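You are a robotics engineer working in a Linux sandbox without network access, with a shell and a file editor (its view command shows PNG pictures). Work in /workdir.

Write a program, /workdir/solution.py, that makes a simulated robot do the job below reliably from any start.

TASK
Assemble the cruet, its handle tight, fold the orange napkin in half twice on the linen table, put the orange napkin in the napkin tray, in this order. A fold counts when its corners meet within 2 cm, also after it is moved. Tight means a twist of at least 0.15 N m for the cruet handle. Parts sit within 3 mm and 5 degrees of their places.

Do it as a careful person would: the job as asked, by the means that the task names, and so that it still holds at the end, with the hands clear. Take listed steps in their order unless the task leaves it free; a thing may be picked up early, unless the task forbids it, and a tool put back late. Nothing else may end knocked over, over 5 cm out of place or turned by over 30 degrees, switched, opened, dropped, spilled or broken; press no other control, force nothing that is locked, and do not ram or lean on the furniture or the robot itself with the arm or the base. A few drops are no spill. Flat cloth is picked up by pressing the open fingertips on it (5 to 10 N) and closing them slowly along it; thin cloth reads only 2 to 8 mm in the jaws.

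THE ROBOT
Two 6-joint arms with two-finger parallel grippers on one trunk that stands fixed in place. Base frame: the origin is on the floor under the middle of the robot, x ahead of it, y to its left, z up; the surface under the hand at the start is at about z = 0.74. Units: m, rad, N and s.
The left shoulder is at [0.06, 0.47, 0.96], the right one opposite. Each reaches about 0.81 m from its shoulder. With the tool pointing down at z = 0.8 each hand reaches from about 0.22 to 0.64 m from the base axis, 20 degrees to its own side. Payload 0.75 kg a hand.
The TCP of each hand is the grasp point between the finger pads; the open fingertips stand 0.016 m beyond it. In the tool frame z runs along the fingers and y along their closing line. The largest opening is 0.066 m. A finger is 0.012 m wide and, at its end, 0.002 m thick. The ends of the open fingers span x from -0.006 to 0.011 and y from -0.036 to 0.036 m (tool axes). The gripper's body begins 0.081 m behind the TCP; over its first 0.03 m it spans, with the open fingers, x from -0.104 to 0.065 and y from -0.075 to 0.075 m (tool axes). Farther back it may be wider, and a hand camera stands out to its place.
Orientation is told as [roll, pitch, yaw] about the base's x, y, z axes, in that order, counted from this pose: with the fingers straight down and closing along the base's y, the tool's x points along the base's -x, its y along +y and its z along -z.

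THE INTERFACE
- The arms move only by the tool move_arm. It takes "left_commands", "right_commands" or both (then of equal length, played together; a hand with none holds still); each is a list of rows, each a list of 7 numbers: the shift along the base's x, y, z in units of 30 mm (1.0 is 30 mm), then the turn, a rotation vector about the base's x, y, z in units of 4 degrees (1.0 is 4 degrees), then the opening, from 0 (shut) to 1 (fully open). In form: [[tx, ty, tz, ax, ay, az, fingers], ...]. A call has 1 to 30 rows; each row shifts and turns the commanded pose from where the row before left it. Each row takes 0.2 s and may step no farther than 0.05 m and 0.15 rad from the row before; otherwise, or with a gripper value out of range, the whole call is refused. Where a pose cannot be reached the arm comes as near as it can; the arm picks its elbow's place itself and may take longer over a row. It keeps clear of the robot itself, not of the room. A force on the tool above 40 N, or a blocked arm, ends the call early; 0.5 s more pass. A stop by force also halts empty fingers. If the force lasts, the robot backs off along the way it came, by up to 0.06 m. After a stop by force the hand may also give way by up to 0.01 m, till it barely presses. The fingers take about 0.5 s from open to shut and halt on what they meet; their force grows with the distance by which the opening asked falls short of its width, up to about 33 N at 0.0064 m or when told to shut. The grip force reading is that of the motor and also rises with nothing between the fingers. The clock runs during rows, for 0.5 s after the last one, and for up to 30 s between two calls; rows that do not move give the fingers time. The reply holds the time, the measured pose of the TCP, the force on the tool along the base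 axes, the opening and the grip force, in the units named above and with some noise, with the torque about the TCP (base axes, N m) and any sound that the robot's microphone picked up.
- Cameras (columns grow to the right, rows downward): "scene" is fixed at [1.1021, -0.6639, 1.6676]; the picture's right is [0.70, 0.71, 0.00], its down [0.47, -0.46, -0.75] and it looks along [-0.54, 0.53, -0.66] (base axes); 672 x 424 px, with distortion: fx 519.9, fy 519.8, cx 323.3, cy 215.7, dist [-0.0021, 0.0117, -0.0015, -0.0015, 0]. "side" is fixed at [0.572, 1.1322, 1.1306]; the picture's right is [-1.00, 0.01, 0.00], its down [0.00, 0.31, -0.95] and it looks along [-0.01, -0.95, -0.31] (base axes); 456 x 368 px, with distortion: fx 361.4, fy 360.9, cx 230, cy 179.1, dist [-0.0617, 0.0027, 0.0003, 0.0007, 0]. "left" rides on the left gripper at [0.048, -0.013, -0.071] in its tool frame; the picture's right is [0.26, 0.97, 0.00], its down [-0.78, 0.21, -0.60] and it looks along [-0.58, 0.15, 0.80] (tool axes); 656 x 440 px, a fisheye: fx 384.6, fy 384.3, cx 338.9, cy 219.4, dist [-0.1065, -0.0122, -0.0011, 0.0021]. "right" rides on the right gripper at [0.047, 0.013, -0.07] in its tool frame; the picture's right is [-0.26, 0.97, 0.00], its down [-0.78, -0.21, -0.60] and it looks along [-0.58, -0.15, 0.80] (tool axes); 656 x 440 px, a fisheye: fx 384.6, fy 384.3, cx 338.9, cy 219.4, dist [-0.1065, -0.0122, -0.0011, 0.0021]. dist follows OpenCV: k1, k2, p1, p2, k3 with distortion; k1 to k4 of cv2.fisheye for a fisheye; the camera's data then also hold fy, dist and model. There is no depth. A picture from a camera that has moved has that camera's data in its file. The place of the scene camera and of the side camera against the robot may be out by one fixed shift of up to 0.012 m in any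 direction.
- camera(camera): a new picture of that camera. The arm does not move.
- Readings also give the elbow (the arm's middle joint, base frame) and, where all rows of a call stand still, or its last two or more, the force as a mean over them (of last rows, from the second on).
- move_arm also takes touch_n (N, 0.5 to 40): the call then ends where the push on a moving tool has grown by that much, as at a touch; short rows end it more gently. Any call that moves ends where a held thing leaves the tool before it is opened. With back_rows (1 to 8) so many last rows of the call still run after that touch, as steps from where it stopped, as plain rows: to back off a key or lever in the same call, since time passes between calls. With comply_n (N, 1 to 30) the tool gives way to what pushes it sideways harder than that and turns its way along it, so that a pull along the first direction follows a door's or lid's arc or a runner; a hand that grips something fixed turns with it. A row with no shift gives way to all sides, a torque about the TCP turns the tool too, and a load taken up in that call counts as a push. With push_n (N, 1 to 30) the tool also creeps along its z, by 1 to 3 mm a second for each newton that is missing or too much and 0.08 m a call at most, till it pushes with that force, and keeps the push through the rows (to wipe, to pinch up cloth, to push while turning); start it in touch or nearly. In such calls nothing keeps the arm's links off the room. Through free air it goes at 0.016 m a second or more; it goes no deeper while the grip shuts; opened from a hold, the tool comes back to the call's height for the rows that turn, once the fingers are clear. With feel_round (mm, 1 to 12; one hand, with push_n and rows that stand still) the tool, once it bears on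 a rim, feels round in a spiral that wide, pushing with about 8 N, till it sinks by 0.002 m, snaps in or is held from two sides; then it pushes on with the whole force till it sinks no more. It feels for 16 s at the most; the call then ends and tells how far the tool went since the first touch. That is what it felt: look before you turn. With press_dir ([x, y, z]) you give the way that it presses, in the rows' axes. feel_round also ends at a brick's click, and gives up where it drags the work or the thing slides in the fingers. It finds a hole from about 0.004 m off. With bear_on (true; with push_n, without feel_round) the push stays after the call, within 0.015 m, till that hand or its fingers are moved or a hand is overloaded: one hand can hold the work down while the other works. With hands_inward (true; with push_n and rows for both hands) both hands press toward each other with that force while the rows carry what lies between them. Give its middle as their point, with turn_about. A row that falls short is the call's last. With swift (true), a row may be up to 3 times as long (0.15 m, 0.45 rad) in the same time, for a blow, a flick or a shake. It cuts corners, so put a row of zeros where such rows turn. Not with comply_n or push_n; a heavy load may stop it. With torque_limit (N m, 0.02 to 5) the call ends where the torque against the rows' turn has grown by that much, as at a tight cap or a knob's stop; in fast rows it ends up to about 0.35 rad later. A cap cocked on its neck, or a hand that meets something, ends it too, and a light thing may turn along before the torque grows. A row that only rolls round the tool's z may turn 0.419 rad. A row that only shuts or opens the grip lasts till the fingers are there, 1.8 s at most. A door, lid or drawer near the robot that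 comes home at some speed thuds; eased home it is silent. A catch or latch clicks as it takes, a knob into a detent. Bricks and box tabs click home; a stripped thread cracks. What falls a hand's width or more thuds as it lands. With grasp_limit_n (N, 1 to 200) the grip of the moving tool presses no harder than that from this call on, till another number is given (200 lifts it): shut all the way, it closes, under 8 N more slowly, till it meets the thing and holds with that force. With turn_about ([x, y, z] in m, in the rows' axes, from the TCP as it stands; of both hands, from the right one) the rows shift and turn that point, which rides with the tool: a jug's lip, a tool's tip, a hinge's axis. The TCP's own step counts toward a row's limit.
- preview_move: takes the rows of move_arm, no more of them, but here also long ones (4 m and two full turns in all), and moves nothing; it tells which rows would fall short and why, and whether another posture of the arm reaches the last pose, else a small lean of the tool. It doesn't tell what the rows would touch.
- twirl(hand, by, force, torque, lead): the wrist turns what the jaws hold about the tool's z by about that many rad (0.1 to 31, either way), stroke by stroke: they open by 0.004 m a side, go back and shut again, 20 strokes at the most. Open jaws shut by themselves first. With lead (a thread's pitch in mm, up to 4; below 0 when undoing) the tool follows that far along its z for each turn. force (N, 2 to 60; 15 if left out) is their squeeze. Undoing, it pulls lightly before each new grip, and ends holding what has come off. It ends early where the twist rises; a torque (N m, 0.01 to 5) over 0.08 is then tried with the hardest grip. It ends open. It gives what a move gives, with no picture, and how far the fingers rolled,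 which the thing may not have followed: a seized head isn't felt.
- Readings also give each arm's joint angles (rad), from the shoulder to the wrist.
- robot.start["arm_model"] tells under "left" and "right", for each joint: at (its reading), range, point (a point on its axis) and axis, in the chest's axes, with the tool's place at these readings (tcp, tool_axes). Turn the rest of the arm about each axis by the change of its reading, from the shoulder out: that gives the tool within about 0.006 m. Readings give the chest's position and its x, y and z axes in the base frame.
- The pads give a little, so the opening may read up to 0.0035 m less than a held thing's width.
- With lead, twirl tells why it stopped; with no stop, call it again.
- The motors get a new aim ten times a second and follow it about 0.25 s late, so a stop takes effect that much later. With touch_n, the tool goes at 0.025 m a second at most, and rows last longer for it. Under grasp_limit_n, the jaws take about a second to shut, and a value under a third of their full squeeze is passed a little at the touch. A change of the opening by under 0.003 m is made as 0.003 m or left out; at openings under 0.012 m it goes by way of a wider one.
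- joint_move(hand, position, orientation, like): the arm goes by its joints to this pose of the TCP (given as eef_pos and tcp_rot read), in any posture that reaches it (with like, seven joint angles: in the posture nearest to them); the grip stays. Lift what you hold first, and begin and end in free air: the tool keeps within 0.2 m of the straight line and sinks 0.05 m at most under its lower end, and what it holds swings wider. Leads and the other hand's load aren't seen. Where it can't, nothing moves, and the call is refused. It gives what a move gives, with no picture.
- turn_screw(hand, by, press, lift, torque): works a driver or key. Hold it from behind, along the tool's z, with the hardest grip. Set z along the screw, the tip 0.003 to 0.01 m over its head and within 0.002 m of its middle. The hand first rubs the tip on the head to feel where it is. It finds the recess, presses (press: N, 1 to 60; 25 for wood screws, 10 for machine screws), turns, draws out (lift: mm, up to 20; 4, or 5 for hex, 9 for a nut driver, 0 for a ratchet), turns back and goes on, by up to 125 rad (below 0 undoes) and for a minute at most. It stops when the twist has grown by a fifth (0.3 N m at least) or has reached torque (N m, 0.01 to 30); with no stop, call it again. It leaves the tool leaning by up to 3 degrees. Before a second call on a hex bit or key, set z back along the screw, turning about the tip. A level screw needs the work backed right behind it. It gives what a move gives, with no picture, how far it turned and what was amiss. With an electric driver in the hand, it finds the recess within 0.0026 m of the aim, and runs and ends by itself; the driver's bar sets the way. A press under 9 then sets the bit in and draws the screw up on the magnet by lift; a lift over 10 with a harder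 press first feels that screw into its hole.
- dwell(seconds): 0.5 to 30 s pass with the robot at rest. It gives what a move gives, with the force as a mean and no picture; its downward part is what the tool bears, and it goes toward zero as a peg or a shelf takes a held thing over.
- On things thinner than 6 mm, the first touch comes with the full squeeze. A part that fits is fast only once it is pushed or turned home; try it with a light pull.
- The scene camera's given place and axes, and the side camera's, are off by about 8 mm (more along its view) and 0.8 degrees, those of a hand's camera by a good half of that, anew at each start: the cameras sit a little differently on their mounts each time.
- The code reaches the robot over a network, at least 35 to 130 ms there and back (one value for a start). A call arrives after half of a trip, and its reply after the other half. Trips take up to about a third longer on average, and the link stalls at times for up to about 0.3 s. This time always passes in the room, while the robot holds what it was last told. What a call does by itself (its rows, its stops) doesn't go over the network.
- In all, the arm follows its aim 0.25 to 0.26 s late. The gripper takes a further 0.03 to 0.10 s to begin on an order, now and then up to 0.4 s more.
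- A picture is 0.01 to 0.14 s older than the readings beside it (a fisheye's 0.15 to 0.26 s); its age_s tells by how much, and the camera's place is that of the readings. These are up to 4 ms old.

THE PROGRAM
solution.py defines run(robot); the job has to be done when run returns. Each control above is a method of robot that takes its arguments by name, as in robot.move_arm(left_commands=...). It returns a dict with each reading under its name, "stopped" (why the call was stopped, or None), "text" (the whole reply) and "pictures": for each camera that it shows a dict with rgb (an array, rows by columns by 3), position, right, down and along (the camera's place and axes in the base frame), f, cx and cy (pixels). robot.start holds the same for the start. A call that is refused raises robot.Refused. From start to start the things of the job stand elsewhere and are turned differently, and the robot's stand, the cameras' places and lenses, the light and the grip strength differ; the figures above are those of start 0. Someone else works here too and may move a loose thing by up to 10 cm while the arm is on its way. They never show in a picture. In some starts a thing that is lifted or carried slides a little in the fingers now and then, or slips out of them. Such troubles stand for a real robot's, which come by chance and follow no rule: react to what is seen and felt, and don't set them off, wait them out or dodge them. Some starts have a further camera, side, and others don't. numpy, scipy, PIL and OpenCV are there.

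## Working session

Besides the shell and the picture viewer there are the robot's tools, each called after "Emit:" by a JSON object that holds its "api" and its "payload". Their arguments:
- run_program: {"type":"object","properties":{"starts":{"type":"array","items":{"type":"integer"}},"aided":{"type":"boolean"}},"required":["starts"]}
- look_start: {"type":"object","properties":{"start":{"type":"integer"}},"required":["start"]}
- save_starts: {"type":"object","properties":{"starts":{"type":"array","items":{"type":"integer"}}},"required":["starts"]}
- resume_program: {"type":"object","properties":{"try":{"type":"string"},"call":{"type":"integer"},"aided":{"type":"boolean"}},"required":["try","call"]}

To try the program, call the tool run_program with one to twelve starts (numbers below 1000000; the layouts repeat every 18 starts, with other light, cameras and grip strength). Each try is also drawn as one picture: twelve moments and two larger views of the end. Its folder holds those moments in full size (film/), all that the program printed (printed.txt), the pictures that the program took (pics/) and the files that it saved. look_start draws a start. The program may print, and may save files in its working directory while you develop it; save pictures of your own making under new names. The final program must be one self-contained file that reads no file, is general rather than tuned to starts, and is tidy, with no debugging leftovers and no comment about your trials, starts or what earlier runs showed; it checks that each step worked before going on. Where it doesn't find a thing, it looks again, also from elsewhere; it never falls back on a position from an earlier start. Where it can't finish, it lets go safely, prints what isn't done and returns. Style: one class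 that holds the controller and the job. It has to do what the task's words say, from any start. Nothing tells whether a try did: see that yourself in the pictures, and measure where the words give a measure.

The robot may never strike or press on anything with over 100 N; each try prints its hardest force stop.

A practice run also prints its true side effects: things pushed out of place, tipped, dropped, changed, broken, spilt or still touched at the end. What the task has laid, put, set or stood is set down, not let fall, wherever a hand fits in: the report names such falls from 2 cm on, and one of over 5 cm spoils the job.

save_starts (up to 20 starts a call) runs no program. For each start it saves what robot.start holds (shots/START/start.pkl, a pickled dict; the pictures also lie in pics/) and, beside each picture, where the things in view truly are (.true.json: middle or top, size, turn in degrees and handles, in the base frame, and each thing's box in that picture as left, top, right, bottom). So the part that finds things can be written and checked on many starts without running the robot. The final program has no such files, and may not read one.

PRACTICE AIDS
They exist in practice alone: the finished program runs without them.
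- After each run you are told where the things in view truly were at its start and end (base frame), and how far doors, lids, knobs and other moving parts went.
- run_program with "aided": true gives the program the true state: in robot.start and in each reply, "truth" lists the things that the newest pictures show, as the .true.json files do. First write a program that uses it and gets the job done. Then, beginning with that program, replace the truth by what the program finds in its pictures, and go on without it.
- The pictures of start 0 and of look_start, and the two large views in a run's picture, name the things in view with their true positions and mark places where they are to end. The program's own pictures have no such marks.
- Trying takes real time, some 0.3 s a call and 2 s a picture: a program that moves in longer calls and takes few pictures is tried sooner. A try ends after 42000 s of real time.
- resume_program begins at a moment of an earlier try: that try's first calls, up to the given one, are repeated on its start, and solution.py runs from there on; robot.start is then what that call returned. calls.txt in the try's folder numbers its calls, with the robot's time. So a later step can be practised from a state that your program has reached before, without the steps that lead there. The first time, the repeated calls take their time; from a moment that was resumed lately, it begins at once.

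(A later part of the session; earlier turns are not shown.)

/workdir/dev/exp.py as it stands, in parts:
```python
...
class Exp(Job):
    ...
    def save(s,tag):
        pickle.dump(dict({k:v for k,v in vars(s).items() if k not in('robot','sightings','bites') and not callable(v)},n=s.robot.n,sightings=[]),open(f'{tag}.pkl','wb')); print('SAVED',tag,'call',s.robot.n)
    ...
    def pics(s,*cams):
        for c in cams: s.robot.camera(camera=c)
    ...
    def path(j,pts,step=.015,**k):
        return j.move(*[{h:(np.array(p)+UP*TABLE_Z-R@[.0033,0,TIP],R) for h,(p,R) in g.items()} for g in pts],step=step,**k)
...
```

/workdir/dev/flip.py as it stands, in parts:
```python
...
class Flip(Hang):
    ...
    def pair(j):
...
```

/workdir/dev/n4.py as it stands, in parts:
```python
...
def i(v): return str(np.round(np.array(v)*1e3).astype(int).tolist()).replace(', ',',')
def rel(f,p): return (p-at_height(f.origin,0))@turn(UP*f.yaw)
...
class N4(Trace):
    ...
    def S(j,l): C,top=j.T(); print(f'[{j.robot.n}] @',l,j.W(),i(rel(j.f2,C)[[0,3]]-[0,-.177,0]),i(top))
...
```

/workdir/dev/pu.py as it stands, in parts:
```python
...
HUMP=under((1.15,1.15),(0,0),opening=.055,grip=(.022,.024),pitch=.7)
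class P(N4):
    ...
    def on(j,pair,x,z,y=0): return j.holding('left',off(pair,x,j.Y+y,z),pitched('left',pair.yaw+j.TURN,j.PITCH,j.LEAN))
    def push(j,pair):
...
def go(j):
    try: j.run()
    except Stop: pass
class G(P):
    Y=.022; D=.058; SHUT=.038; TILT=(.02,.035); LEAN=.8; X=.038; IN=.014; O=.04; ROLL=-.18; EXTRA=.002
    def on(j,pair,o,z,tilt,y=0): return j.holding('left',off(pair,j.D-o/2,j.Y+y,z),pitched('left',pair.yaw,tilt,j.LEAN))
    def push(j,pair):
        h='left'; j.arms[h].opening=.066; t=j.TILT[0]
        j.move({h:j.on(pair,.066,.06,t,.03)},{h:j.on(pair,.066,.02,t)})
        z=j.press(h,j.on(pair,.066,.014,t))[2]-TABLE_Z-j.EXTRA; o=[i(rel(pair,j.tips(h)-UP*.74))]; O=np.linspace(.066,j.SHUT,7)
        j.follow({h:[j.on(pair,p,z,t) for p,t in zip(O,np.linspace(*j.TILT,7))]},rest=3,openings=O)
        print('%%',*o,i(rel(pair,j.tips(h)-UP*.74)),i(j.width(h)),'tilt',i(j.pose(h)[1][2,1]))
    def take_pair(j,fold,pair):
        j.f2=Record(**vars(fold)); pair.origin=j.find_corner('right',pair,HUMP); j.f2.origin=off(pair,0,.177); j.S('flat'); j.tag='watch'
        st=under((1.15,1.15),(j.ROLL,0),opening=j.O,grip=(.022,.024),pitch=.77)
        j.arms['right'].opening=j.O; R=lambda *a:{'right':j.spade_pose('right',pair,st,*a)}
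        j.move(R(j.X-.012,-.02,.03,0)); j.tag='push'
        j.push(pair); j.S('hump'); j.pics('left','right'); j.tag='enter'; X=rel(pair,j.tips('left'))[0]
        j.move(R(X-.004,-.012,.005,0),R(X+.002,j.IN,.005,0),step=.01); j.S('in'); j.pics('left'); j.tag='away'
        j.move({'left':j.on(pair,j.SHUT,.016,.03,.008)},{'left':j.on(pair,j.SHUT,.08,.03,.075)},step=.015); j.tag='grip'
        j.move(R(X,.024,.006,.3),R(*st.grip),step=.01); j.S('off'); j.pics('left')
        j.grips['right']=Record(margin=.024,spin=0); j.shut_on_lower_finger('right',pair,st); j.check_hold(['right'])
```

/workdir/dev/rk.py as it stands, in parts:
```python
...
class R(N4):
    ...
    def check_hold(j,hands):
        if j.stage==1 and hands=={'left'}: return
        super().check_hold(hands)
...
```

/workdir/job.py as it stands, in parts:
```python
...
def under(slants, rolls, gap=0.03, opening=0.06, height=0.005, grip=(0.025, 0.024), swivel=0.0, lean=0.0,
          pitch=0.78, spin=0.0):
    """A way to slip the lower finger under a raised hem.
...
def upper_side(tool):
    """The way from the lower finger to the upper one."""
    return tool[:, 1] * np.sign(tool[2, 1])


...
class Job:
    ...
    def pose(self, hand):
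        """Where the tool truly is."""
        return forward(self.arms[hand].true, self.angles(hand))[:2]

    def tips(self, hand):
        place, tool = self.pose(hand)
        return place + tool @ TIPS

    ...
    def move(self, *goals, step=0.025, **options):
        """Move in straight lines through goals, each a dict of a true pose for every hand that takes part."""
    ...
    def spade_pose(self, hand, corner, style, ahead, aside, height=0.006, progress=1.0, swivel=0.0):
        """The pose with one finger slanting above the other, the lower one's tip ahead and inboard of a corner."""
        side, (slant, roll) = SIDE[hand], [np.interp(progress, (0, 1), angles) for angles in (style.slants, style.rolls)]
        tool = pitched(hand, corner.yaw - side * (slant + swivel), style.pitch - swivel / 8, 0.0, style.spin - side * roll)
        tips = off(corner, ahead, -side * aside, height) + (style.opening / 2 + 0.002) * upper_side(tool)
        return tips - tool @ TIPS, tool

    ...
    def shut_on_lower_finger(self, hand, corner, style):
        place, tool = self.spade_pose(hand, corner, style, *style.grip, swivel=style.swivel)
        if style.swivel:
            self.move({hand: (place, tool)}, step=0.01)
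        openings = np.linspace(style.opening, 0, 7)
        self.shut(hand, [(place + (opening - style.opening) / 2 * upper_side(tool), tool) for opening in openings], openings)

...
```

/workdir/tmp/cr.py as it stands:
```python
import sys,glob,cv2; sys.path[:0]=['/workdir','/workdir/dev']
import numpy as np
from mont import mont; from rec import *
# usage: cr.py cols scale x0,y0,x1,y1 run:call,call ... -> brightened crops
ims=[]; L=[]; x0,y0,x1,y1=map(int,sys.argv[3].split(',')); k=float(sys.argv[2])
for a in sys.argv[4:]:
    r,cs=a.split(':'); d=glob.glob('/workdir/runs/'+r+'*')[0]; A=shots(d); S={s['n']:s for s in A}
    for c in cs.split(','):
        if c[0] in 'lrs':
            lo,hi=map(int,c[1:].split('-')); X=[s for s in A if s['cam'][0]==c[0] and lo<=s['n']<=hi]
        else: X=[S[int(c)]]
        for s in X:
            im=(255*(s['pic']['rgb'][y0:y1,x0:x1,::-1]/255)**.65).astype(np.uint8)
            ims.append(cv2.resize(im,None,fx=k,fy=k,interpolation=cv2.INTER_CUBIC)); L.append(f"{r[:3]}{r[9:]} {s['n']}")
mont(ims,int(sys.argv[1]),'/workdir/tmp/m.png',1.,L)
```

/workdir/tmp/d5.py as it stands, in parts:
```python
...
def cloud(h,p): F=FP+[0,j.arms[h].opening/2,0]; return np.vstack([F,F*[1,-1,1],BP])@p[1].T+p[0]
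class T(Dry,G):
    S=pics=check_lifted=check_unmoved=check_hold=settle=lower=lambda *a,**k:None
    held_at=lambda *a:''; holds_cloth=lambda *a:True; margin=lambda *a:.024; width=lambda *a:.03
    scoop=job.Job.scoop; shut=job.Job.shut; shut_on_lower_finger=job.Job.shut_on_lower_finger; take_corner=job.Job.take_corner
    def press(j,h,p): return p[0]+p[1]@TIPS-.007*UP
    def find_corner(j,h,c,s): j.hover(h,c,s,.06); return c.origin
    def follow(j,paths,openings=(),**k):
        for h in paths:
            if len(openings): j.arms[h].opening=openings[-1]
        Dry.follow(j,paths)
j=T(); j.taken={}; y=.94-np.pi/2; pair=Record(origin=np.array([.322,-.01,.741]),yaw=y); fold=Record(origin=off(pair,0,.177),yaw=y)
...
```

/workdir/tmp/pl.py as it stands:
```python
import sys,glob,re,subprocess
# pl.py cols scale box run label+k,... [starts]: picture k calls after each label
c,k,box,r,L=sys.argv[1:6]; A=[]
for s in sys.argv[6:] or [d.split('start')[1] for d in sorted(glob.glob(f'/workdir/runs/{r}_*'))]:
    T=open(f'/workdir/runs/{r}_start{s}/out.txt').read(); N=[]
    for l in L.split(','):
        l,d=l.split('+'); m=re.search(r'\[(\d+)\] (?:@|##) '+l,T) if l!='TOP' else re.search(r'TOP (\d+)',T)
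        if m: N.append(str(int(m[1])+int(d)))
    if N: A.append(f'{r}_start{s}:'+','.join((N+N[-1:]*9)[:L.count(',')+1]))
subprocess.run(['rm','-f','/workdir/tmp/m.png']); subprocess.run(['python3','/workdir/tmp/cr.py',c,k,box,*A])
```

View /workdir/tmp/m.png

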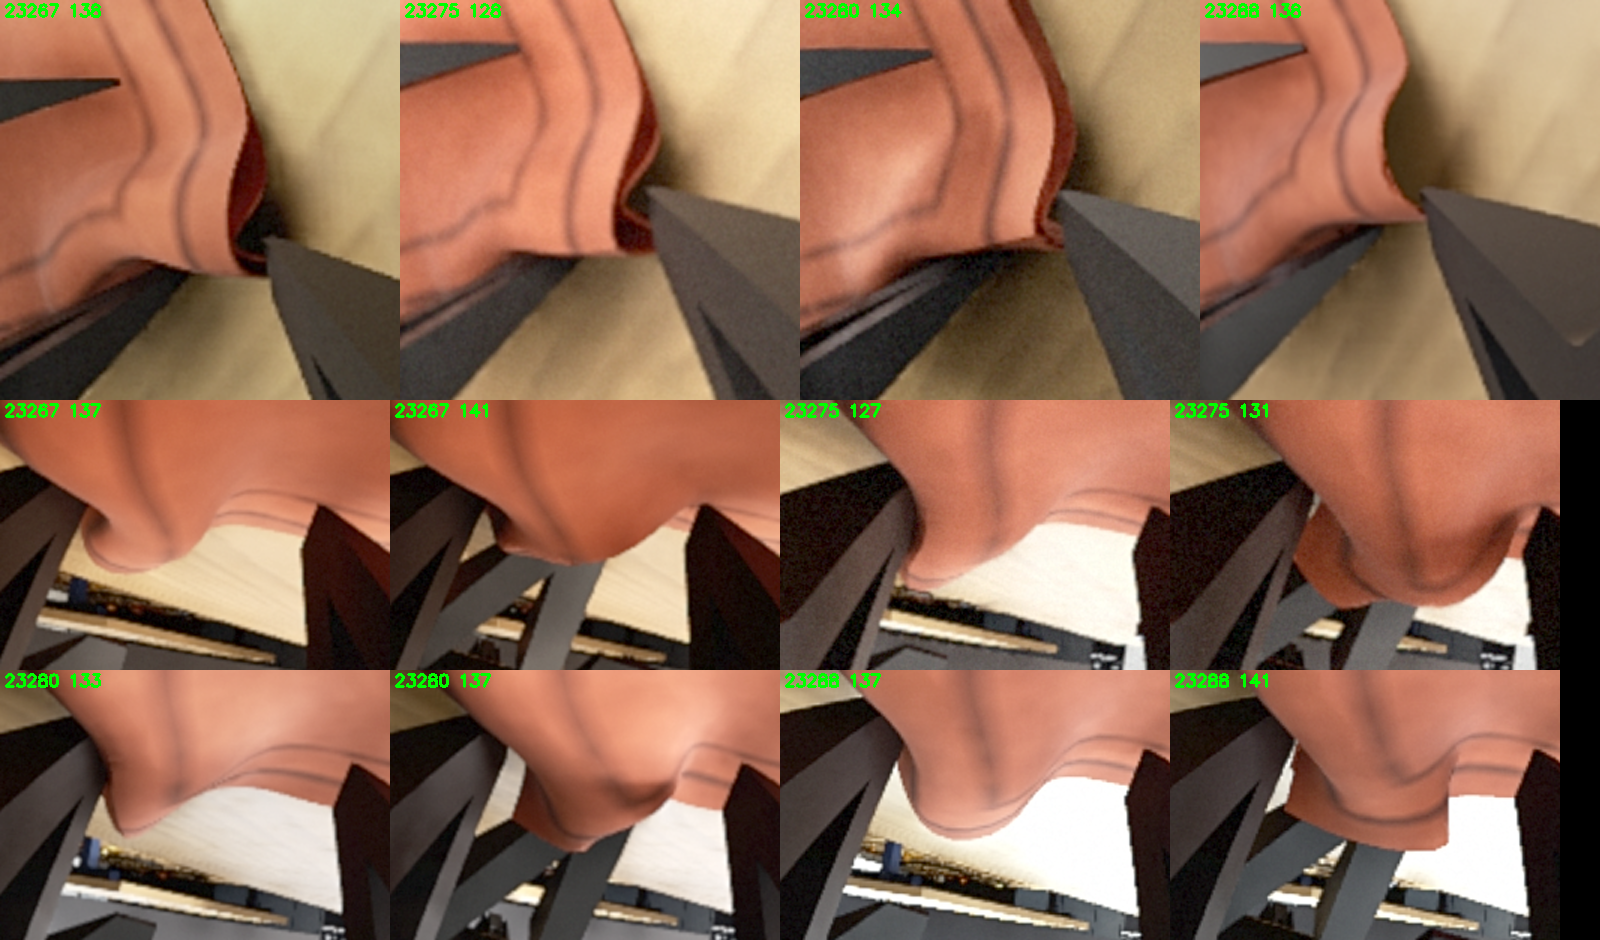

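```bash
cd /workdir; grep -n "def pitched" -A12 src/20_geom.py; grep -n "def upper_side" -A5 src/20_geom.py; grep -n "def cloth_votes" -A25 src/40_see.py; cat dev/dry.py | head -40; sed -i 's/grip=(.022,.024),pitch=.77)/grip=(.022,.024),pitch=j.PI)/; s/under((1.15,1.15),(j.ROLL,0)/under((j.SL,1.15),(j.ROLL,0)/; s/ROLL=-.18;/ROLL=-.18; PI=.77; SL=1.15;/' dev/pu.py; for p in .77 .9 1.0; do echo PI $p; python3 tmp/d5.py "j.PI=$p; j.Y=.016" | tail -6; done
```

```text
50:def pitched(hand, yaw, pitch, lean=0.0, spin=0.0):
51-    """Tool axes that close along yaw, with the fingers pitched that way and leaning toward the other hand.
52-
53-    The camera faces the other hand too, unless the tool is spun about the fingers."""
54-    return turn(-pitch * bearing(yaw + np.pi / 2)) @ pointing_down(yaw - SIDE[hand] * np.pi / 2, lean) @ turn(spin * UP)
55-
56-
57-def upper_side(tool):
58-    """The way from the lower finger to the upper one."""
59-    return tool[:, 1] * np.sign(tool[2, 1])
60-
61-
62-def off(frame, ahead, left=0.0, height=CLOTH_Z - TABLE_Z):
57:def upper_side(tool):
58-    """The way from the lower finger to the upper one."""
59-    return tool[:, 1] * np.sign(tool[2, 1])
60-
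61-
62-def off(frame, ahead, left=0.0, height=CLOTH_Z - TABLE_Z):
"""offline kinematic check"""
from n4 import *
BOX=np.array([(x,y,z) for x in (-.104,-.07,-.035,0,.035,.065) for y in np.linspace(-.075,.075,7) for z in(-.081,-.111) if abs(x)<.04 or abs(y)<.03]+[(0,0,z) for z in(.016,-.02,-.05)])
BB=[(np.array(a)/1e3,np.array(b)/1e3) for a,b in (((-28,-75,-111),(28,75,-81)),((-104,-25,-115),(65,25,-81)),((-25,-30,-81),(28,30,-42)),((-10,-12,-42),(14,12,0)),((-35,-35,-200),(35,35,-111)))]
PT=np.vstack([np.stack(np.meshgrid(*[np.linspace(p,q,7) for p,q in zip(a,b)]),-1).reshape(-1,3) for a,b in BB])
def boxgap(p,q):
    L=(p[0]+PT@p[1].T-q[0])@q[1]; o=9
    for a,b in BB: d=np.abs(L-(a+b)/2)-(b-a)/2; o=min(o,(norm(np.maximum(d,0))+np.minimum(d.max(1),0)).min())
    return o
class Dry(N4):
    def __init__(j,state='080*/ahead'):
        vars(j).update(pickle.load(open(glob.glob('/workdir/runs/'+state+'.pkl')[0],'rb'))); j.robot=Record(n=0)
        for h in HANDS: j.arms[h].true=j.arms[h].read; j.arms[h].ranges=np.array([[-3.054,3.054],[-1.815,1.2217],[.035,3.107],[-3.054,3.054],[-1.83,2.199],[-3.054,3.054]])
        j.q={h:j.arms[h].read.rest.copy() for h in HANDS}; j.quiet=True; j.tag=''; j.stand_back(); j.quiet=False
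    def angles(j,h): return j.q[h]
    def reset_aim(j,h): pass
    def follow(j,paths,**k):
        S={h:[] for h in paths}; gap=9
        for r in range(max(map(len,paths.values()))):
            for h,p in paths.items():
                a=j.arms[h]; q=j.q[h]=inverse(a.true,p[r],j.q[h]); B=p[r][0]+BOX@p[r][1].T; m=np.minimum(q-a.ranges[:,0],a.ranges[:,1]-q)
                tray=np.linalg.norm(np.maximum(0,np.abs(B-[.445,.32,.74])-[.118,.118,.03]),axis=1).min(); cr=np.hypot(np.maximum(0,np.linalg.norm(B[:,:2]-[.489,-.324],axis=1)-.077),np.maximum(0,B[:,2]-.83)).min()
                S[h].append((q[4],m.min(),m.argmin(),norm(overreach(a.true,p[r],.98)),min(B[:,0].min(),(p[r][0]-.185*p[r][1][:,2])[0]),B[:-3,2].min()-.74,tray,cr))
            gap=min(gap,boxgap(*map(j.pose,HANDS))); who=''
        if not j.quiet:
            for h,s in S.items():
                s=np.array(s)
                if (j.tag or '-') in os.environ.get('TAG',j.tag or '-'): print(f'{j.tag:8s}{h[0]} q5 {s[:,0].min():5.2f} lim {s[:,1].min():5.2f}(j{int(s[s[:,1].argmin(),2])}) over {s[:,3].max()*1e3:3.0f} x {s[:,4].min()*1e3:3.0f} z {s[:,5].min()*1e3:3.0f} tray {s[:,6].min()*1e3:3.0f} cruet {s[:,7].min()*1e3:3.0f} gap {gap*1e3:3.0f}',j.q[h][3:].round(1),who if gap<.03 else '')
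PI .77
push    l q5  1.04 lim  0.21(j1) over   0 x 315 z  27 tray  87 cruet 223 gap  17 [ 0.9  1.1 -2. ] 
%% [25,16,20] [39,16,5] 30 tilt 35
enter   r q5  0.41 lim  0.51(j1) over   0 x 193 z  34 tray 174 cruet 185 gap   2 [-1.6  0.4  0.3] 
away    l q5  1.08 lim  0.24(j1) over   0 x 330 z  39 tray  89 cruet 229 gap   7 [ 0.9  1.2 -2. ] 
grip    r q5  0.41 lim  0.49(j1) over   0 x 222 z  36 tray 161 cruet 192 gap  40 [-1.5  0.4  0.4] 
grip    r q5  0.43 lim  0.48(j1) over   0 x 210 z  25 tray 161 cruet 207 gap  58 [-1.6  0.4  0.5] 
PI .9
push    l q5  1.04 lim  0.21(j1) over   0 x 315 z  27 tray  87 cruet 223 gap  30 [ 0.9  1.1 -2. ] 
%% [25,16,20] [39,16,5] 30 tilt 35
enter   r q5  0.52 lim  0.50(j1) over   0 x 185 z  19 tray 180 cruet 187 gap   9 [-1.9  0.5  0.7] 
away    l q5  1.08 lim  0.24(j1) over   0 x 330 z  39 tray  89 cruet 229 gap   8 [ 0.9  1.2 -2. ] 
grip    r q5  0.51 lim  0.48(j1) over   0 x 213 z  21 tray 168 cruet 192 gap  47 [-1.8  0.5  0.8] 
grip    r q5  0.53 lim  0.45(j1) over   0 x 202 z   9 tray 168 cruet 207 gap  65 [-1.9  0.6  0.9] 
PI 1.0
push    l q5  1.04 lim  0.21(j1) over   0 x 315 z  27 tray  87 cruet 223 gap  33 [ 0.9  1.1 -2. ] 
%% [25,16,20] [39,16,5] 30 tilt 35
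enter   r q5  0.64 lim  0.47(j1) over   0 x 180 z   8 tray 184 cruet 188 gap  10 [-2.1  0.6  0.8] 
away    l q5  1.08 lim  0.24(j1) over   0 x 330 z  39 tray  89 cruet 229 gap  11 [ 0.9  1.2 -2. ] 
grip    r q5  0.63 lim  0.45(j1) over   0 x 206 z  10 tray 173 cruet 193 gap  52 [-2.   0.6  1. ] 
grip    r q5  0.64 lim  0.42(j1) over   0 x 197 z  -3 tray 173 cruet 207 gap  69 [-2.1  0.7  1. ] 
```

```bash
cd /workdir; grep -rn "def cloth_votes" -A22 src/ | cut -d- -f3- | cut -c1-170; cat >> dev/pu.py <<'E'
class H(G):
    """several harmless tries in a row"""
    Y=.017; SHUT=.036; PI=.92; ROLL=0; Z=.002; DX=-.008; IN=.014; GY=.026
    TRIES=[{}]
    def take_pair(j,fold,pair):
        j.f2=Record(**vars(fold))
        for n,t in enumerate(j.TRIES):
            vars(j).update(t); print('%% TRY',t)
            pair.origin=j.find_corner('right',pair,HUMP)
            if not n: j.f2.origin=off(pair,0,.177)
            j.S('flat'); j.tag='watch'
            st=under((j.SL,1.15),(j.ROLL,0),opening=j.O,pitch=j.PI); sg=under((1.15,1.15),(0,0),opening=j.O,grip=(.024,j.GY),pitch=.77)
            j.arms['right'].opening=j.O; R=lambda s,*a:{'right':j.spade_pose('right',pair,s,*a)}
            j.move(R(st,.022,-.025,.025,0)); j.tag='push'
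            j.push(pair); j.S('hump'); j.pics('right'); j.tag='enter'; X=rel(pair,j.tips('left'))[0]+j.DX
            j.move(R(st,X-.003,-.014,j.Z+.002,0),R(st,X-.002,-.008,j.Z,0),R(st,X+.002,j.IN,j.Z,0),step=.008); j.S('in'); j.pics('left'); j.tag='away'
            print('%% tip',i(rel(pair,j.tips('right')-UP*.74-(j.O/2+.002)*upper_side(j.pose('right')[1]))))
            for _ in range(2):
                if not j.move({'left':j.on(pair,j.SHUT,.016,.03,.008)},{'left':j.on(pair,j.SHUT,.08,.03,.075)},step=.015): break
            j.tag='grip'; j.move(R(st,X+.002,j.GY,.004,.3),R(sg,*sg.grip),step=.01); j.S('off')
            if n<len(j.TRIES)-1:
                j.tag='back'; j.move(R(st,.012,-.025,.008),R(st,.012,-.03,.04),step=.012)
        j.grips['right']=Record(margin=.024,spin=0); j.shut_on_lower_finger('right',pair,sg); j.check_hold(['right'])
E
sed -i 's/class T(Dry,G)/class T(Dry,H)/' tmp/d5.py; python3 tmp/d5.py "j.TRIES=[{},{}]" | grep -v '^%%' | head -13
cat > solution.py <<'E'
import sys; sys.path[:0]=['/workdir/dev']
from pu import *
class Y(H): TRIES=[dict(SHUT=.032,D=.058),dict(SHUT=.033,D=.053),dict(SHUT=.036,D=.058)]
def run(robot): go(Y(robot))
E
```

```text
src/20_geom.py:318:def cloth_votes(view, grid):
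    """For each point of a grid: 1 where the view shows orange cloth, -1 where it shows wood, else 0."""
    pixels = project(view, grid)
    rgb = sample(cv2.GaussianBlur(view.rgb, (0, 0), 0.8), pixels)
    hue, saturation, value = hsv(rgb)
    exposure = rgb[..., 0] / max(222.0, np.percentile(view.rgb[..., 0], 99.5))
    limit = np.minimum(np.interp(exposure, [0.3, 0.55, 0.9, 0.96, 1.0], [20, 22.5, 27, 29.5, 35]), parting_hue(view))
    glaring = (rgb[..., 0] > 248) & (rgb[..., 0] - rgb[..., 1] > 59)
    limit += 8 * glaring
    cloth = (hue > 3) & (hue < limit) & (saturation > 0.42) & (value > 0.2)
    wood = (hue >= limit) & (hue < 70) & (value > 0.2)
    return (cloth.astype(np.float32) - wood) * (sample(view.free, pixels) > 0.99)


def largest_patch(mask):
    """The largest connected patch of a mask, with its holes filled."""
    mask = cv2.morphologyEx(mask.astype(np.uint8), cv2.MORPH_CLOSE, np.ones((3, 3)))
    mask = cv2.morphologyEx(mask, cv2.MORPH_OPEN, np.ones((3, 3)))
    contours = cv2.findContours(mask, cv2.RETR_EXTERNAL, cv2.CHAIN_APPROX_NONE)[0]
    patch = np.zeros_like(mask)
    if contours:
        cv2.drawContours(patch, [max(contours, key=cv2.contourArea)], 0, 1, -1)
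    return patch
look    r q5  1.14 lim  0.45(j1) over   0 x 222 z 145 tray 165 cruet 183 gap 123 [-0.2  1.2  0.2] 
watch   r q5  0.57 lim  0.47(j1) over   0 x 182 z  42 tray 163 cruet 194 gap 134 [-2.   0.6  0.9] 
push    l q5  0.91 lim  0.28(j1) over   0 x 225 z  43 tray  94 cruet 234 gap  38 [ 1.   1.1 -2. ] 
push    l q5  1.04 lim  0.21(j1) over   0 x 315 z  27 tray  86 cruet 223 gap  36 [ 0.9  1.1 -2. ] 
enter   r q5  0.55 lim  0.49(j1) over   0 x 186 z  19 tray 179 cruet 188 gap   3 [-2.   0.6  0.9] 
away    l q5  1.09 lim  0.23(j1) over   0 x 332 z  39 tray  89 cruet 229 gap   9 [ 0.9  1.2 -2. ] 
grip    r q5  0.43 lim  0.47(j1) over   0 x 219 z  20 tray 160 cruet 194 gap  40 [-1.5  0.4  0.4] 
back    r q5  0.45 lim  0.51(j1) over   0 x 171 z  25 tray 170 cruet 201 gap  52 [-1.9  0.6  0.9] 
back    r q5  0.58 lim  0.45(j1) over   0 x 178 z  62 tray 165 cruet 209 gap  15 [-0.2  1.2  0.2] 
watch   r q5  0.57 lim  0.47(j1) over   0 x 182 z  42 tray 163 cruet 194 gap  25 [-2.   0.6  0.9] 
push    l q5  1.06 lim  0.28(j1) over   0 x 315 z  43 tray  92 cruet 234 gap  38 [ 1.   1.1 -2. ] 
push    l q5  1.04 lim  0.21(j1) over   0 x 315 z  27 tray  86 cruet 223 gap  36 [ 0.9  1.1 -2. ] 
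enter   r q5  0.55 lim  0.49(j1) over   0 x 186 z  19 tray 179 cruet 188 gap   3 [-2.   0.6  0.9] 
```

Emit:
{"api": "run_program", "payload": {"starts": [67,75,80,81], "aided": true}}

```text
start 67: the program ran to its end; ended at 288 s after 217 calls; force stops 0; side effects: none; picture: runs/233_start67/film.png
truly, at the start (base frame, m): salt pot middle [0.355, -0.272, 0.775], turned -90.0 degrees; pepper pot middle [0.355, -0.342, 0.775], turned -90.0 degrees; oregano pot middle [0.433, -0.45, 0.775], turned -90.0 degrees; mustard pot middle [0.352, -0.418, 0.775], turned -90.0 degrees; cruet column middle [0.5, -0.45, 0.771], turned -90.0 degrees; cruet handle middle [0.55, -0.42, 0.764], turned -90.0 degrees; orange napkin middle [0.399, -0.019, 0.741], its own corners [[0.197, 0.131, 0.741], [0.252, -0.22, 0.741], [0.599, -0.165, 0.741], [0.546, 0.177, 0.741]], 98% lying open; linen table top [0.545, -0.02, 0.74], turned -90.0 degrees; napkin tray top [0.445, 0.32, 0.745], turned -90.0 degrees; cruet tray middle [0.445, -0.36, 0.746], turned -90.0 degrees; cruet stand middle [0.489, -0.324, 0.783], turned -90.0 degrees
truly, at the end (base frame, m): salt pot middle [0.355, -0.272, 0.775], turned -90.0 degrees; pepper pot middle [0.355, -0.342, 0.775], turned -90.0 degrees; oregano pot middle [0.433, -0.45, 0.775], turned -90.0 degrees; mustard pot middle [0.352, -0.418, 0.775], turned -90.0 degrees; cruet column middle [0.5, -0.45, 0.771], turned -90.0 degrees; cruet handle middle [0.55, -0.42, 0.764], turned -90.0 degrees; orange napkin middle [0.399, -0.106, 0.746], its own corners [[0.451, -0.147, 0.775], [0.478, -0.186, 0.741], [0.489, -0.172, 0.741], [0.411, -0.135, 0.766]], 24% lying open; linen table top [0.545, -0.02, 0.74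], turned -90.0 degrees; napkin tray top [0.445, 0.32, 0.745], turned -90.0 degrees; cruet tray middle [0.445, -0.36, 0.746], turned -90.0 degrees; cruet stand middle [0.489, -0.324, 0.783], turned -90.0 degrees; napkin tray middle [0.445, 0.32, 0.755], turned -90.0 degrees

start 75: the program ran to its end; ended at 278 s after 198 calls; force stops 0; side effects: dinner napkin is still touched; picture: runs/233_start75/film.png
truly, at the start (base frame, m): salt pot middle [0.355, -0.272, 0.775], turned -90.0 degrees; pepper pot middle [0.355, -0.342, 0.775], turned -90.0 degrees; oregano pot middle [0.433, -0.45, 0.775], turned -90.0 degrees; mustard pot middle [0.352, -0.418, 0.775], turned -90.0 degrees; cruet column middle [0.5, -0.45, 0.771], turned -90.0 degrees; cruet handle middle [0.55, -0.42, 0.764], turned -90.0 degrees; orange napkin middle [0.42, -0.032, 0.741], its own corners [[0.253, 0.156, 0.741], [0.235, -0.199, 0.741], [0.586, -0.215, 0.741], [0.603, 0.131, 0.741]], 98% lying open; linen table top [0.545, -0.02, 0.74], turned -90.0 degrees; napkin tray top [0.445, 0.32, 0.745], turned -90.0 degrees; cruet tray middle [0.445, -0.36, 0.746], turned -90.0 degrees; cruet stand middle [0.489, -0.324, 0.783], turned -90.0 degrees; napkin tray middle [0.445, 0.32, 0.755], turned -90.0 degrees
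truly, at the end (base frame, m): salt pot middle [0.355, -0.272, 0.775], turned -90.0 degrees; pepper pot middle [0.355, -0.342, 0.775], turned -90.0 degrees; oregano pot middle [0.433, -0.45, 0.775], turned -90.0 degrees; mustard pot middle [0.352, -0.418, 0.775], turned -90.0 degrees; cruet column middle [0.5, -0.45, 0.771], turned -90.0 degrees; cruet handle middle [0.55, -0.42, 0.764], turned -90.0 degrees; orange napkin middle [0.496, -0.034, 0.752], its own corners [[0.336, -0.034, 0.749], [0.556, -0.205, 0.741], [0.559, -0.208, 0.741], [0.34, -0.035, 0.743]], 45% lying open; linen table top [0.545, -0.02, 0.74], turned -90.0 degrees; napkin tray top [0.445, 0.32, 0.745], turned -90.0 degrees; napkin tray middle [0.445, 0.32, 0.755], turned -90.0 degrees; cruet stand middle [0.489, -0.324, 0.783], turned -90.0 degrees; cruet tray middle [0.445, -0.36, 0.746], turned -90.0 degrees

start 80: the program ran to its end; ended at 260 s after 179 calls; force stops 0; side effects: dinner napkin is still touched; picture: runs/233_start80/film.png
truly, at the start (base frame, m): salt pot middle [0.355, -0.272, 0.775], turned -90.0 degrees; pepper pot middle [0.355, -0.342, 0.775], turned -90.0 degrees; oregano pot middle [0.433, -0.45, 0.775], turned -90.0 degrees; mustard pot middle [0.352, -0.418, 0.775], turned -90.0 degrees; cruet column middle [0.5, -0.45, 0.771], turned -90.0 degrees; cruet handle middle [0.55, -0.42, 0.764], turned -90.0 degrees; orange napkin middle [0.472, -0.046, 0.741], its own corners [[0.296, 0.134, 0.741], [0.296, -0.222, 0.741], [0.647, -0.221, 0.741], [0.647, 0.125, 0.741]], 97% lying open; linen table top [0.545, -0.02, 0.74], turned -90.0 degrees; napkin tray top [0.445, 0.32, 0.745], turned -90.0 degrees; cruet tray middle [0.445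, -0.36, 0.746], turned -90.0 degrees; cruet stand middle [0.489, -0.324, 0.783], turned -90.0 degrees; napkin tray middle [0.445, 0.32, 0.755], turned -90.0 degrees
truly, at the end (base frame, m): salt pot middle [0.355, -0.272, 0.775], turned -90.0 degrees; pepper pot middle [0.355, -0.342, 0.775], turned -90.0 degrees; oregano pot middle [0.433, -0.45, 0.775], turned -90.0 degrees; mustard pot middle [0.352, -0.418, 0.775], turned -90.0 degrees; cruet column middle [0.5, -0.45, 0.771], turned -90.0 degrees; cruet handle middle [0.55, -0.42, 0.764], turned -90.0 degrees; orange napkin middle [0.499, -0.044, 0.748], its own corners [[0.359, -0.024, 0.782], [0.565, -0.217, 0.741], [0.584, -0.221, 0.741], [0.328, -0.025, 0.742]], 49% lying open; linen table top [0.545, -0.02, 0.74], turned -90.0 degrees; napkin tray top [0.445, 0.32, 0.745], turned -90.0 degrees; napkin tray middle [0.445, 0.32, 0.755], turned -90.0 degrees; cruet stand middle [0.489, -0.324, 0.783], turned -90.0 degrees; cruet tray middle [0.445, -0.36, 0.746], turned -90.0 degrees

start 81: the program ran to its end; ended at 279 s after 215 calls; force stops 0; side effects: none; picture: runs/233_start81/film.png
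truly, at the start (base frame, m): salt pot middle [0.355, -0.272, 0.775], turned -90.0 degrees; pepper pot middle [0.355, -0.342, 0.775], turned -90.0 degrees; oregano pot middle [0.433, -0.45, 0.775], turned -90.0 degrees; mustard pot middle [0.352, -0.418, 0.775], turned -90.0 degrees; cruet column middle [0.5, -0.45, 0.771], turned -90.0 degrees; cruet handle middle [0.55, -0.42, 0.764], turned -90.0 degrees; orange napkin middle [0.502, -0.036, 0.741], its own corners [[0.314, 0.132, 0.741], [0.338, -0.223, 0.741], [0.688, -0.2, 0.741], [0.666, 0.146, 0.741]], 97% lying open; linen table top [0.545, -0.02, 0.74], turned -90.0 degrees; napkin tray top [0.445, 0.32, 0.745], turned -90.0 degrees; cruet stand middle [0.489, -0.324, 0.783], turned -90.0 degrees; cruet tray middle [0.445, -0.36, 0.746], turned -90.0 degrees; napkin tray middle [0.445, 0.32, 0.755], turned -90.0 degrees
truly, at the end (base frame, m): salt pot middle [0.355, -0.272, 0.775], turned -90.0 degrees; pepper pot middle [0.355, -0.342, 0.775], turned -90.0 degrees; oregano pot middle [0.433, -0.45, 0.775], turned -90.0 degrees; mustard pot middle [0.352, -0.418, 0.775], turned -90.0 degrees; cruet column middle [0.5, -0.45, 0.771], turned -90.0 degrees; cruet handle middle [0.55, -0.42, 0.764], turned -90.0 degrees; orange napkin middle [0.424, -0.055, 0.744], its own corners [[0.493, -0.151, 0.746], [0.473, -0.16, 0.741], [0.475, -0.158, 0.741], [0.467, -0.127, 0.754]], 26% lying open; linen table top [0.545, -0.02, 0.74], turned -90.0 degrees; napkin tray top [0.445, 0.32, 0.745], turned -90.0 degrees; cruet tray middle [0.445, -0.36, 0.746], turned -90.0 degrees; cruet stand middle [0.489, -0.324, 0.783], turned -90.0 degrees; napkin tray middle [0.445, 0.32, 0.755], turned -90.0 degrees
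```

```bash
cd /workdir; cat > tmp/h1.py <<'E'
import sys,re,glob
for d in sorted(glob.glob(f'/workdir/runs/{sys.argv[1]}*')):
    T=open(d+'/out.txt').read(); print('\n==',d[-2:],end=' ')
    if '## fold1' not in T: print('no fold1',re.findall('FAIL.*',T)); continue
    print(*re.findall('FAIL.*',T[:T.rindex('## fold1')]),end=' '); T=T[T.rindex('## fold1')-7:]
    for l in T.split('\n'):
        o=''
        if m:=re.search(r'fold1 0-3(\S+) 1-2(\S+).*top (\d+)',l): o=f'f1 {m[1]} h{m[3]}'
        elif m:=re.search(r'(\d+)\] @ (\w+) w(\S+) \[(\S+)\] (\d+)',l): o=('\n  '+m[1] if m[2]=='flat' else '')+f' {m[2]} {m[4]}'.replace('],[','/')+(' h'+m[5] if m[2]=='hump' else '')
        elif m:=re.search(r'\] shut w(\S+) r (.*)',l): o=f'\n  R w{m[1].split(",")[1]} '+re.sub(r'(\d)\[(-?\d+),-?\d+',r'\1:\2',m[2])
        elif m:=re.search(r'## (fold2|tray).* 3-2(\S+) 0-2(\S+) 1-2(\S+).*gap (\d+) top (\d+)',l): o=f'{m[1]} {m[2]}/{m[3]}/{m[4]} G{m[5]} h{m[6]}'
        elif 'TRY' in l: pass
        elif m:=re.search(r'FAIL.*|%%.*|\*\*.*',l): o=m[0][:70]
        if o: print(re.sub(r'[][]','',o),end=' |')
E
python3 tmp/h1.py 233
```

```text
== 67  f1 2,4 h13 |
  129 flat -1,0,1/3,-2,1 |%% 28,16,6 44,15,6 32 tilt 41 | hump 23,-2,5/23,-2,4 h19 | in 22,10,6/24,11,5 |%% tip 31,10,1 | off 2,12,32/16,16,25 |
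  147 flat 3,3,8/13,5,12 |%% 22,15,8 38,14,8 33 tilt 39 | hump 42,-5,9/46,-5,1 h26 | in 45,18,13/48,7,1 |%% tip 25,11,1 | off 44,12,1/52,14,1 |
  165 flat 26,-1,6/37,3,1 |%% 26,16,7 41,15,7 35 tilt 40 | hump 49,11,15/53,3,1 h25 | in 47,18,13/53,13,0 |%% tip 31,12,1 | off 33,25,18/46,12,2 |
  R w25 0:-22,-10 |fold2 -84,22/-42,17/-8,-16 G90 h35 |
== 75  f1 2,0 h8 |
  125 flat -2,5,2/-2,2,1 |%% 27,17,5 44,15,5 30 tilt 44 | hump 30,3,6/29,1,3 h26 | in 28,11,8/29,18,3 |%% tip 34,12,1 | off -3,16,31/11,28,17 |
  143 flat 0,6,7/5,10,9 |%% 21,16,7 38,14,7 32 tilt 39 | hump 33,-3,8/41,-5,4 h24 | in 37,6,18/55,4,3 |%% tip 31,13,1 | off 16,8,14/35,8,5 |
  161 flat 6,2,8/21,-1,1 |%% 29,16,15 65,16,88 36 tilt 667 | hump 20,-12,5/22,-13,2 h23 | in 20,-12,5/22,-13,2 |%% tip 57,13,1 | off 4,1,4/7,-1,2 |
  R w22  |** 183 out of reach, approached as far as the arm can: row 9 (row 9: |** 192 out of reach, approached as far as the arm can: row 6 (row 6: |** 193 out of reach, approached as far as the arm can: row 1 (row 1: |FAIL a corner of the napkin could not be gripped |
== 80  f1 -5,-4 h4 |
  122 flat 7,-3,1/3,2,1 |%% 25,17,5 44,16,5 31 tilt 43 | hump 29,-3,5/33,5,1 h19 | in 22,7,9/35,5,1 |%% tip 38,12,2 | off 9,11,33/11,3,2 |
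  141 flat 6,0,9/11,3,1 |%% 22,16,5 37,16,5 32 tilt 43 | hump 23,1,4/31,6,1 h23 | in 19,9,11/33,8,0 |%% tip 32,12,1 | off 1,17,32/18,3,1 |
  159 flat 2,3,11/11,2,1 |%% 26,16,7 43,15,7 35 tilt 71 | hump 38,-9,8/42,-7,3 h30 | in 55,-7,2/45,-7,5 |%% tip 39,13,1 | off 44,0,2/40,-4,1 |
  R w20  |FAIL a layer of the napkin has stayed on the table |
== 81  f1 -4,-2 h5 |
  130 flat 1,-4,1/0,0,1 |%% 28,17,5 44,16,5 31 tilt 43 | hump 28,-4,7/29,0,3 h22 |** 139 out of reach, approached as far as the arm can: row 3 (row 3: | in 28,-4,7/29,0,3 |%% tip 25,-20,14 | off 4,30,13/-1,-1,1 |** 145 out of reach, approached as far as the arm can: row 5 (row 5: |
  148 flat 6,4,19/-1,-2,1 |%% 22,17,5 37,17,5 33 tilt 38 | hump 18,0,16/16,2,5 h25 | in 22,2,14/17,11,8 |%% tip 31,14,3 | off 9,11,37/11,28,16 |** 163 out of reach, approached as far as the arm can: row 5 (row 5: |
  166 flat 4,1,12/5,4,7 |%% 25,17,5 41,16,5 36 tilt 45 | hump 30,1,9/32,7,6 h26 | in 32,13,7/37,14,5 |%% tip 34,15,4 | off 11,15,41/23,30,12 |
  R w22 0:-7,-38 3:1,-4 |fold2 -17,27/15,12/-1,-3 G36 h26 |
```

```bash
cd /workdir; python3 tmp/pl.py 4 1.6 260,20,500,260 233 hump+1; cp tmp/m.png tmp/m1.png; python3 tmp/pl.py 4 1.48 180,100,440,280 233 in+1; python3 -c "
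from PIL import Image
a=Image.open('tmp/m1.png');b=Image.open('tmp/m.png');c=Image.new('RGB',(max(a.width,b.width),a.height+b.height));c.paste(a,(0,0));c.paste(b,(0,a.height));c.save('tmp/m.png')"
```

```text
(no output)
```

View /workdir/tmp/m.png

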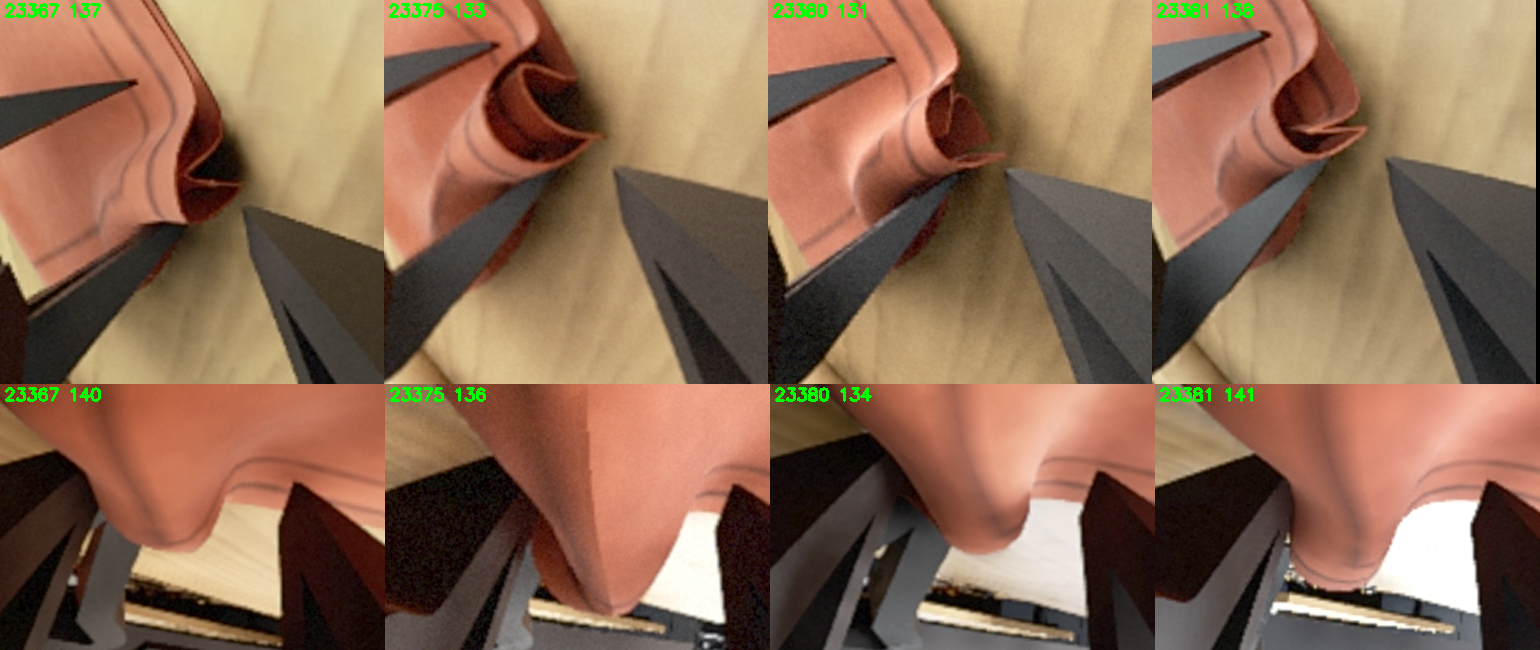

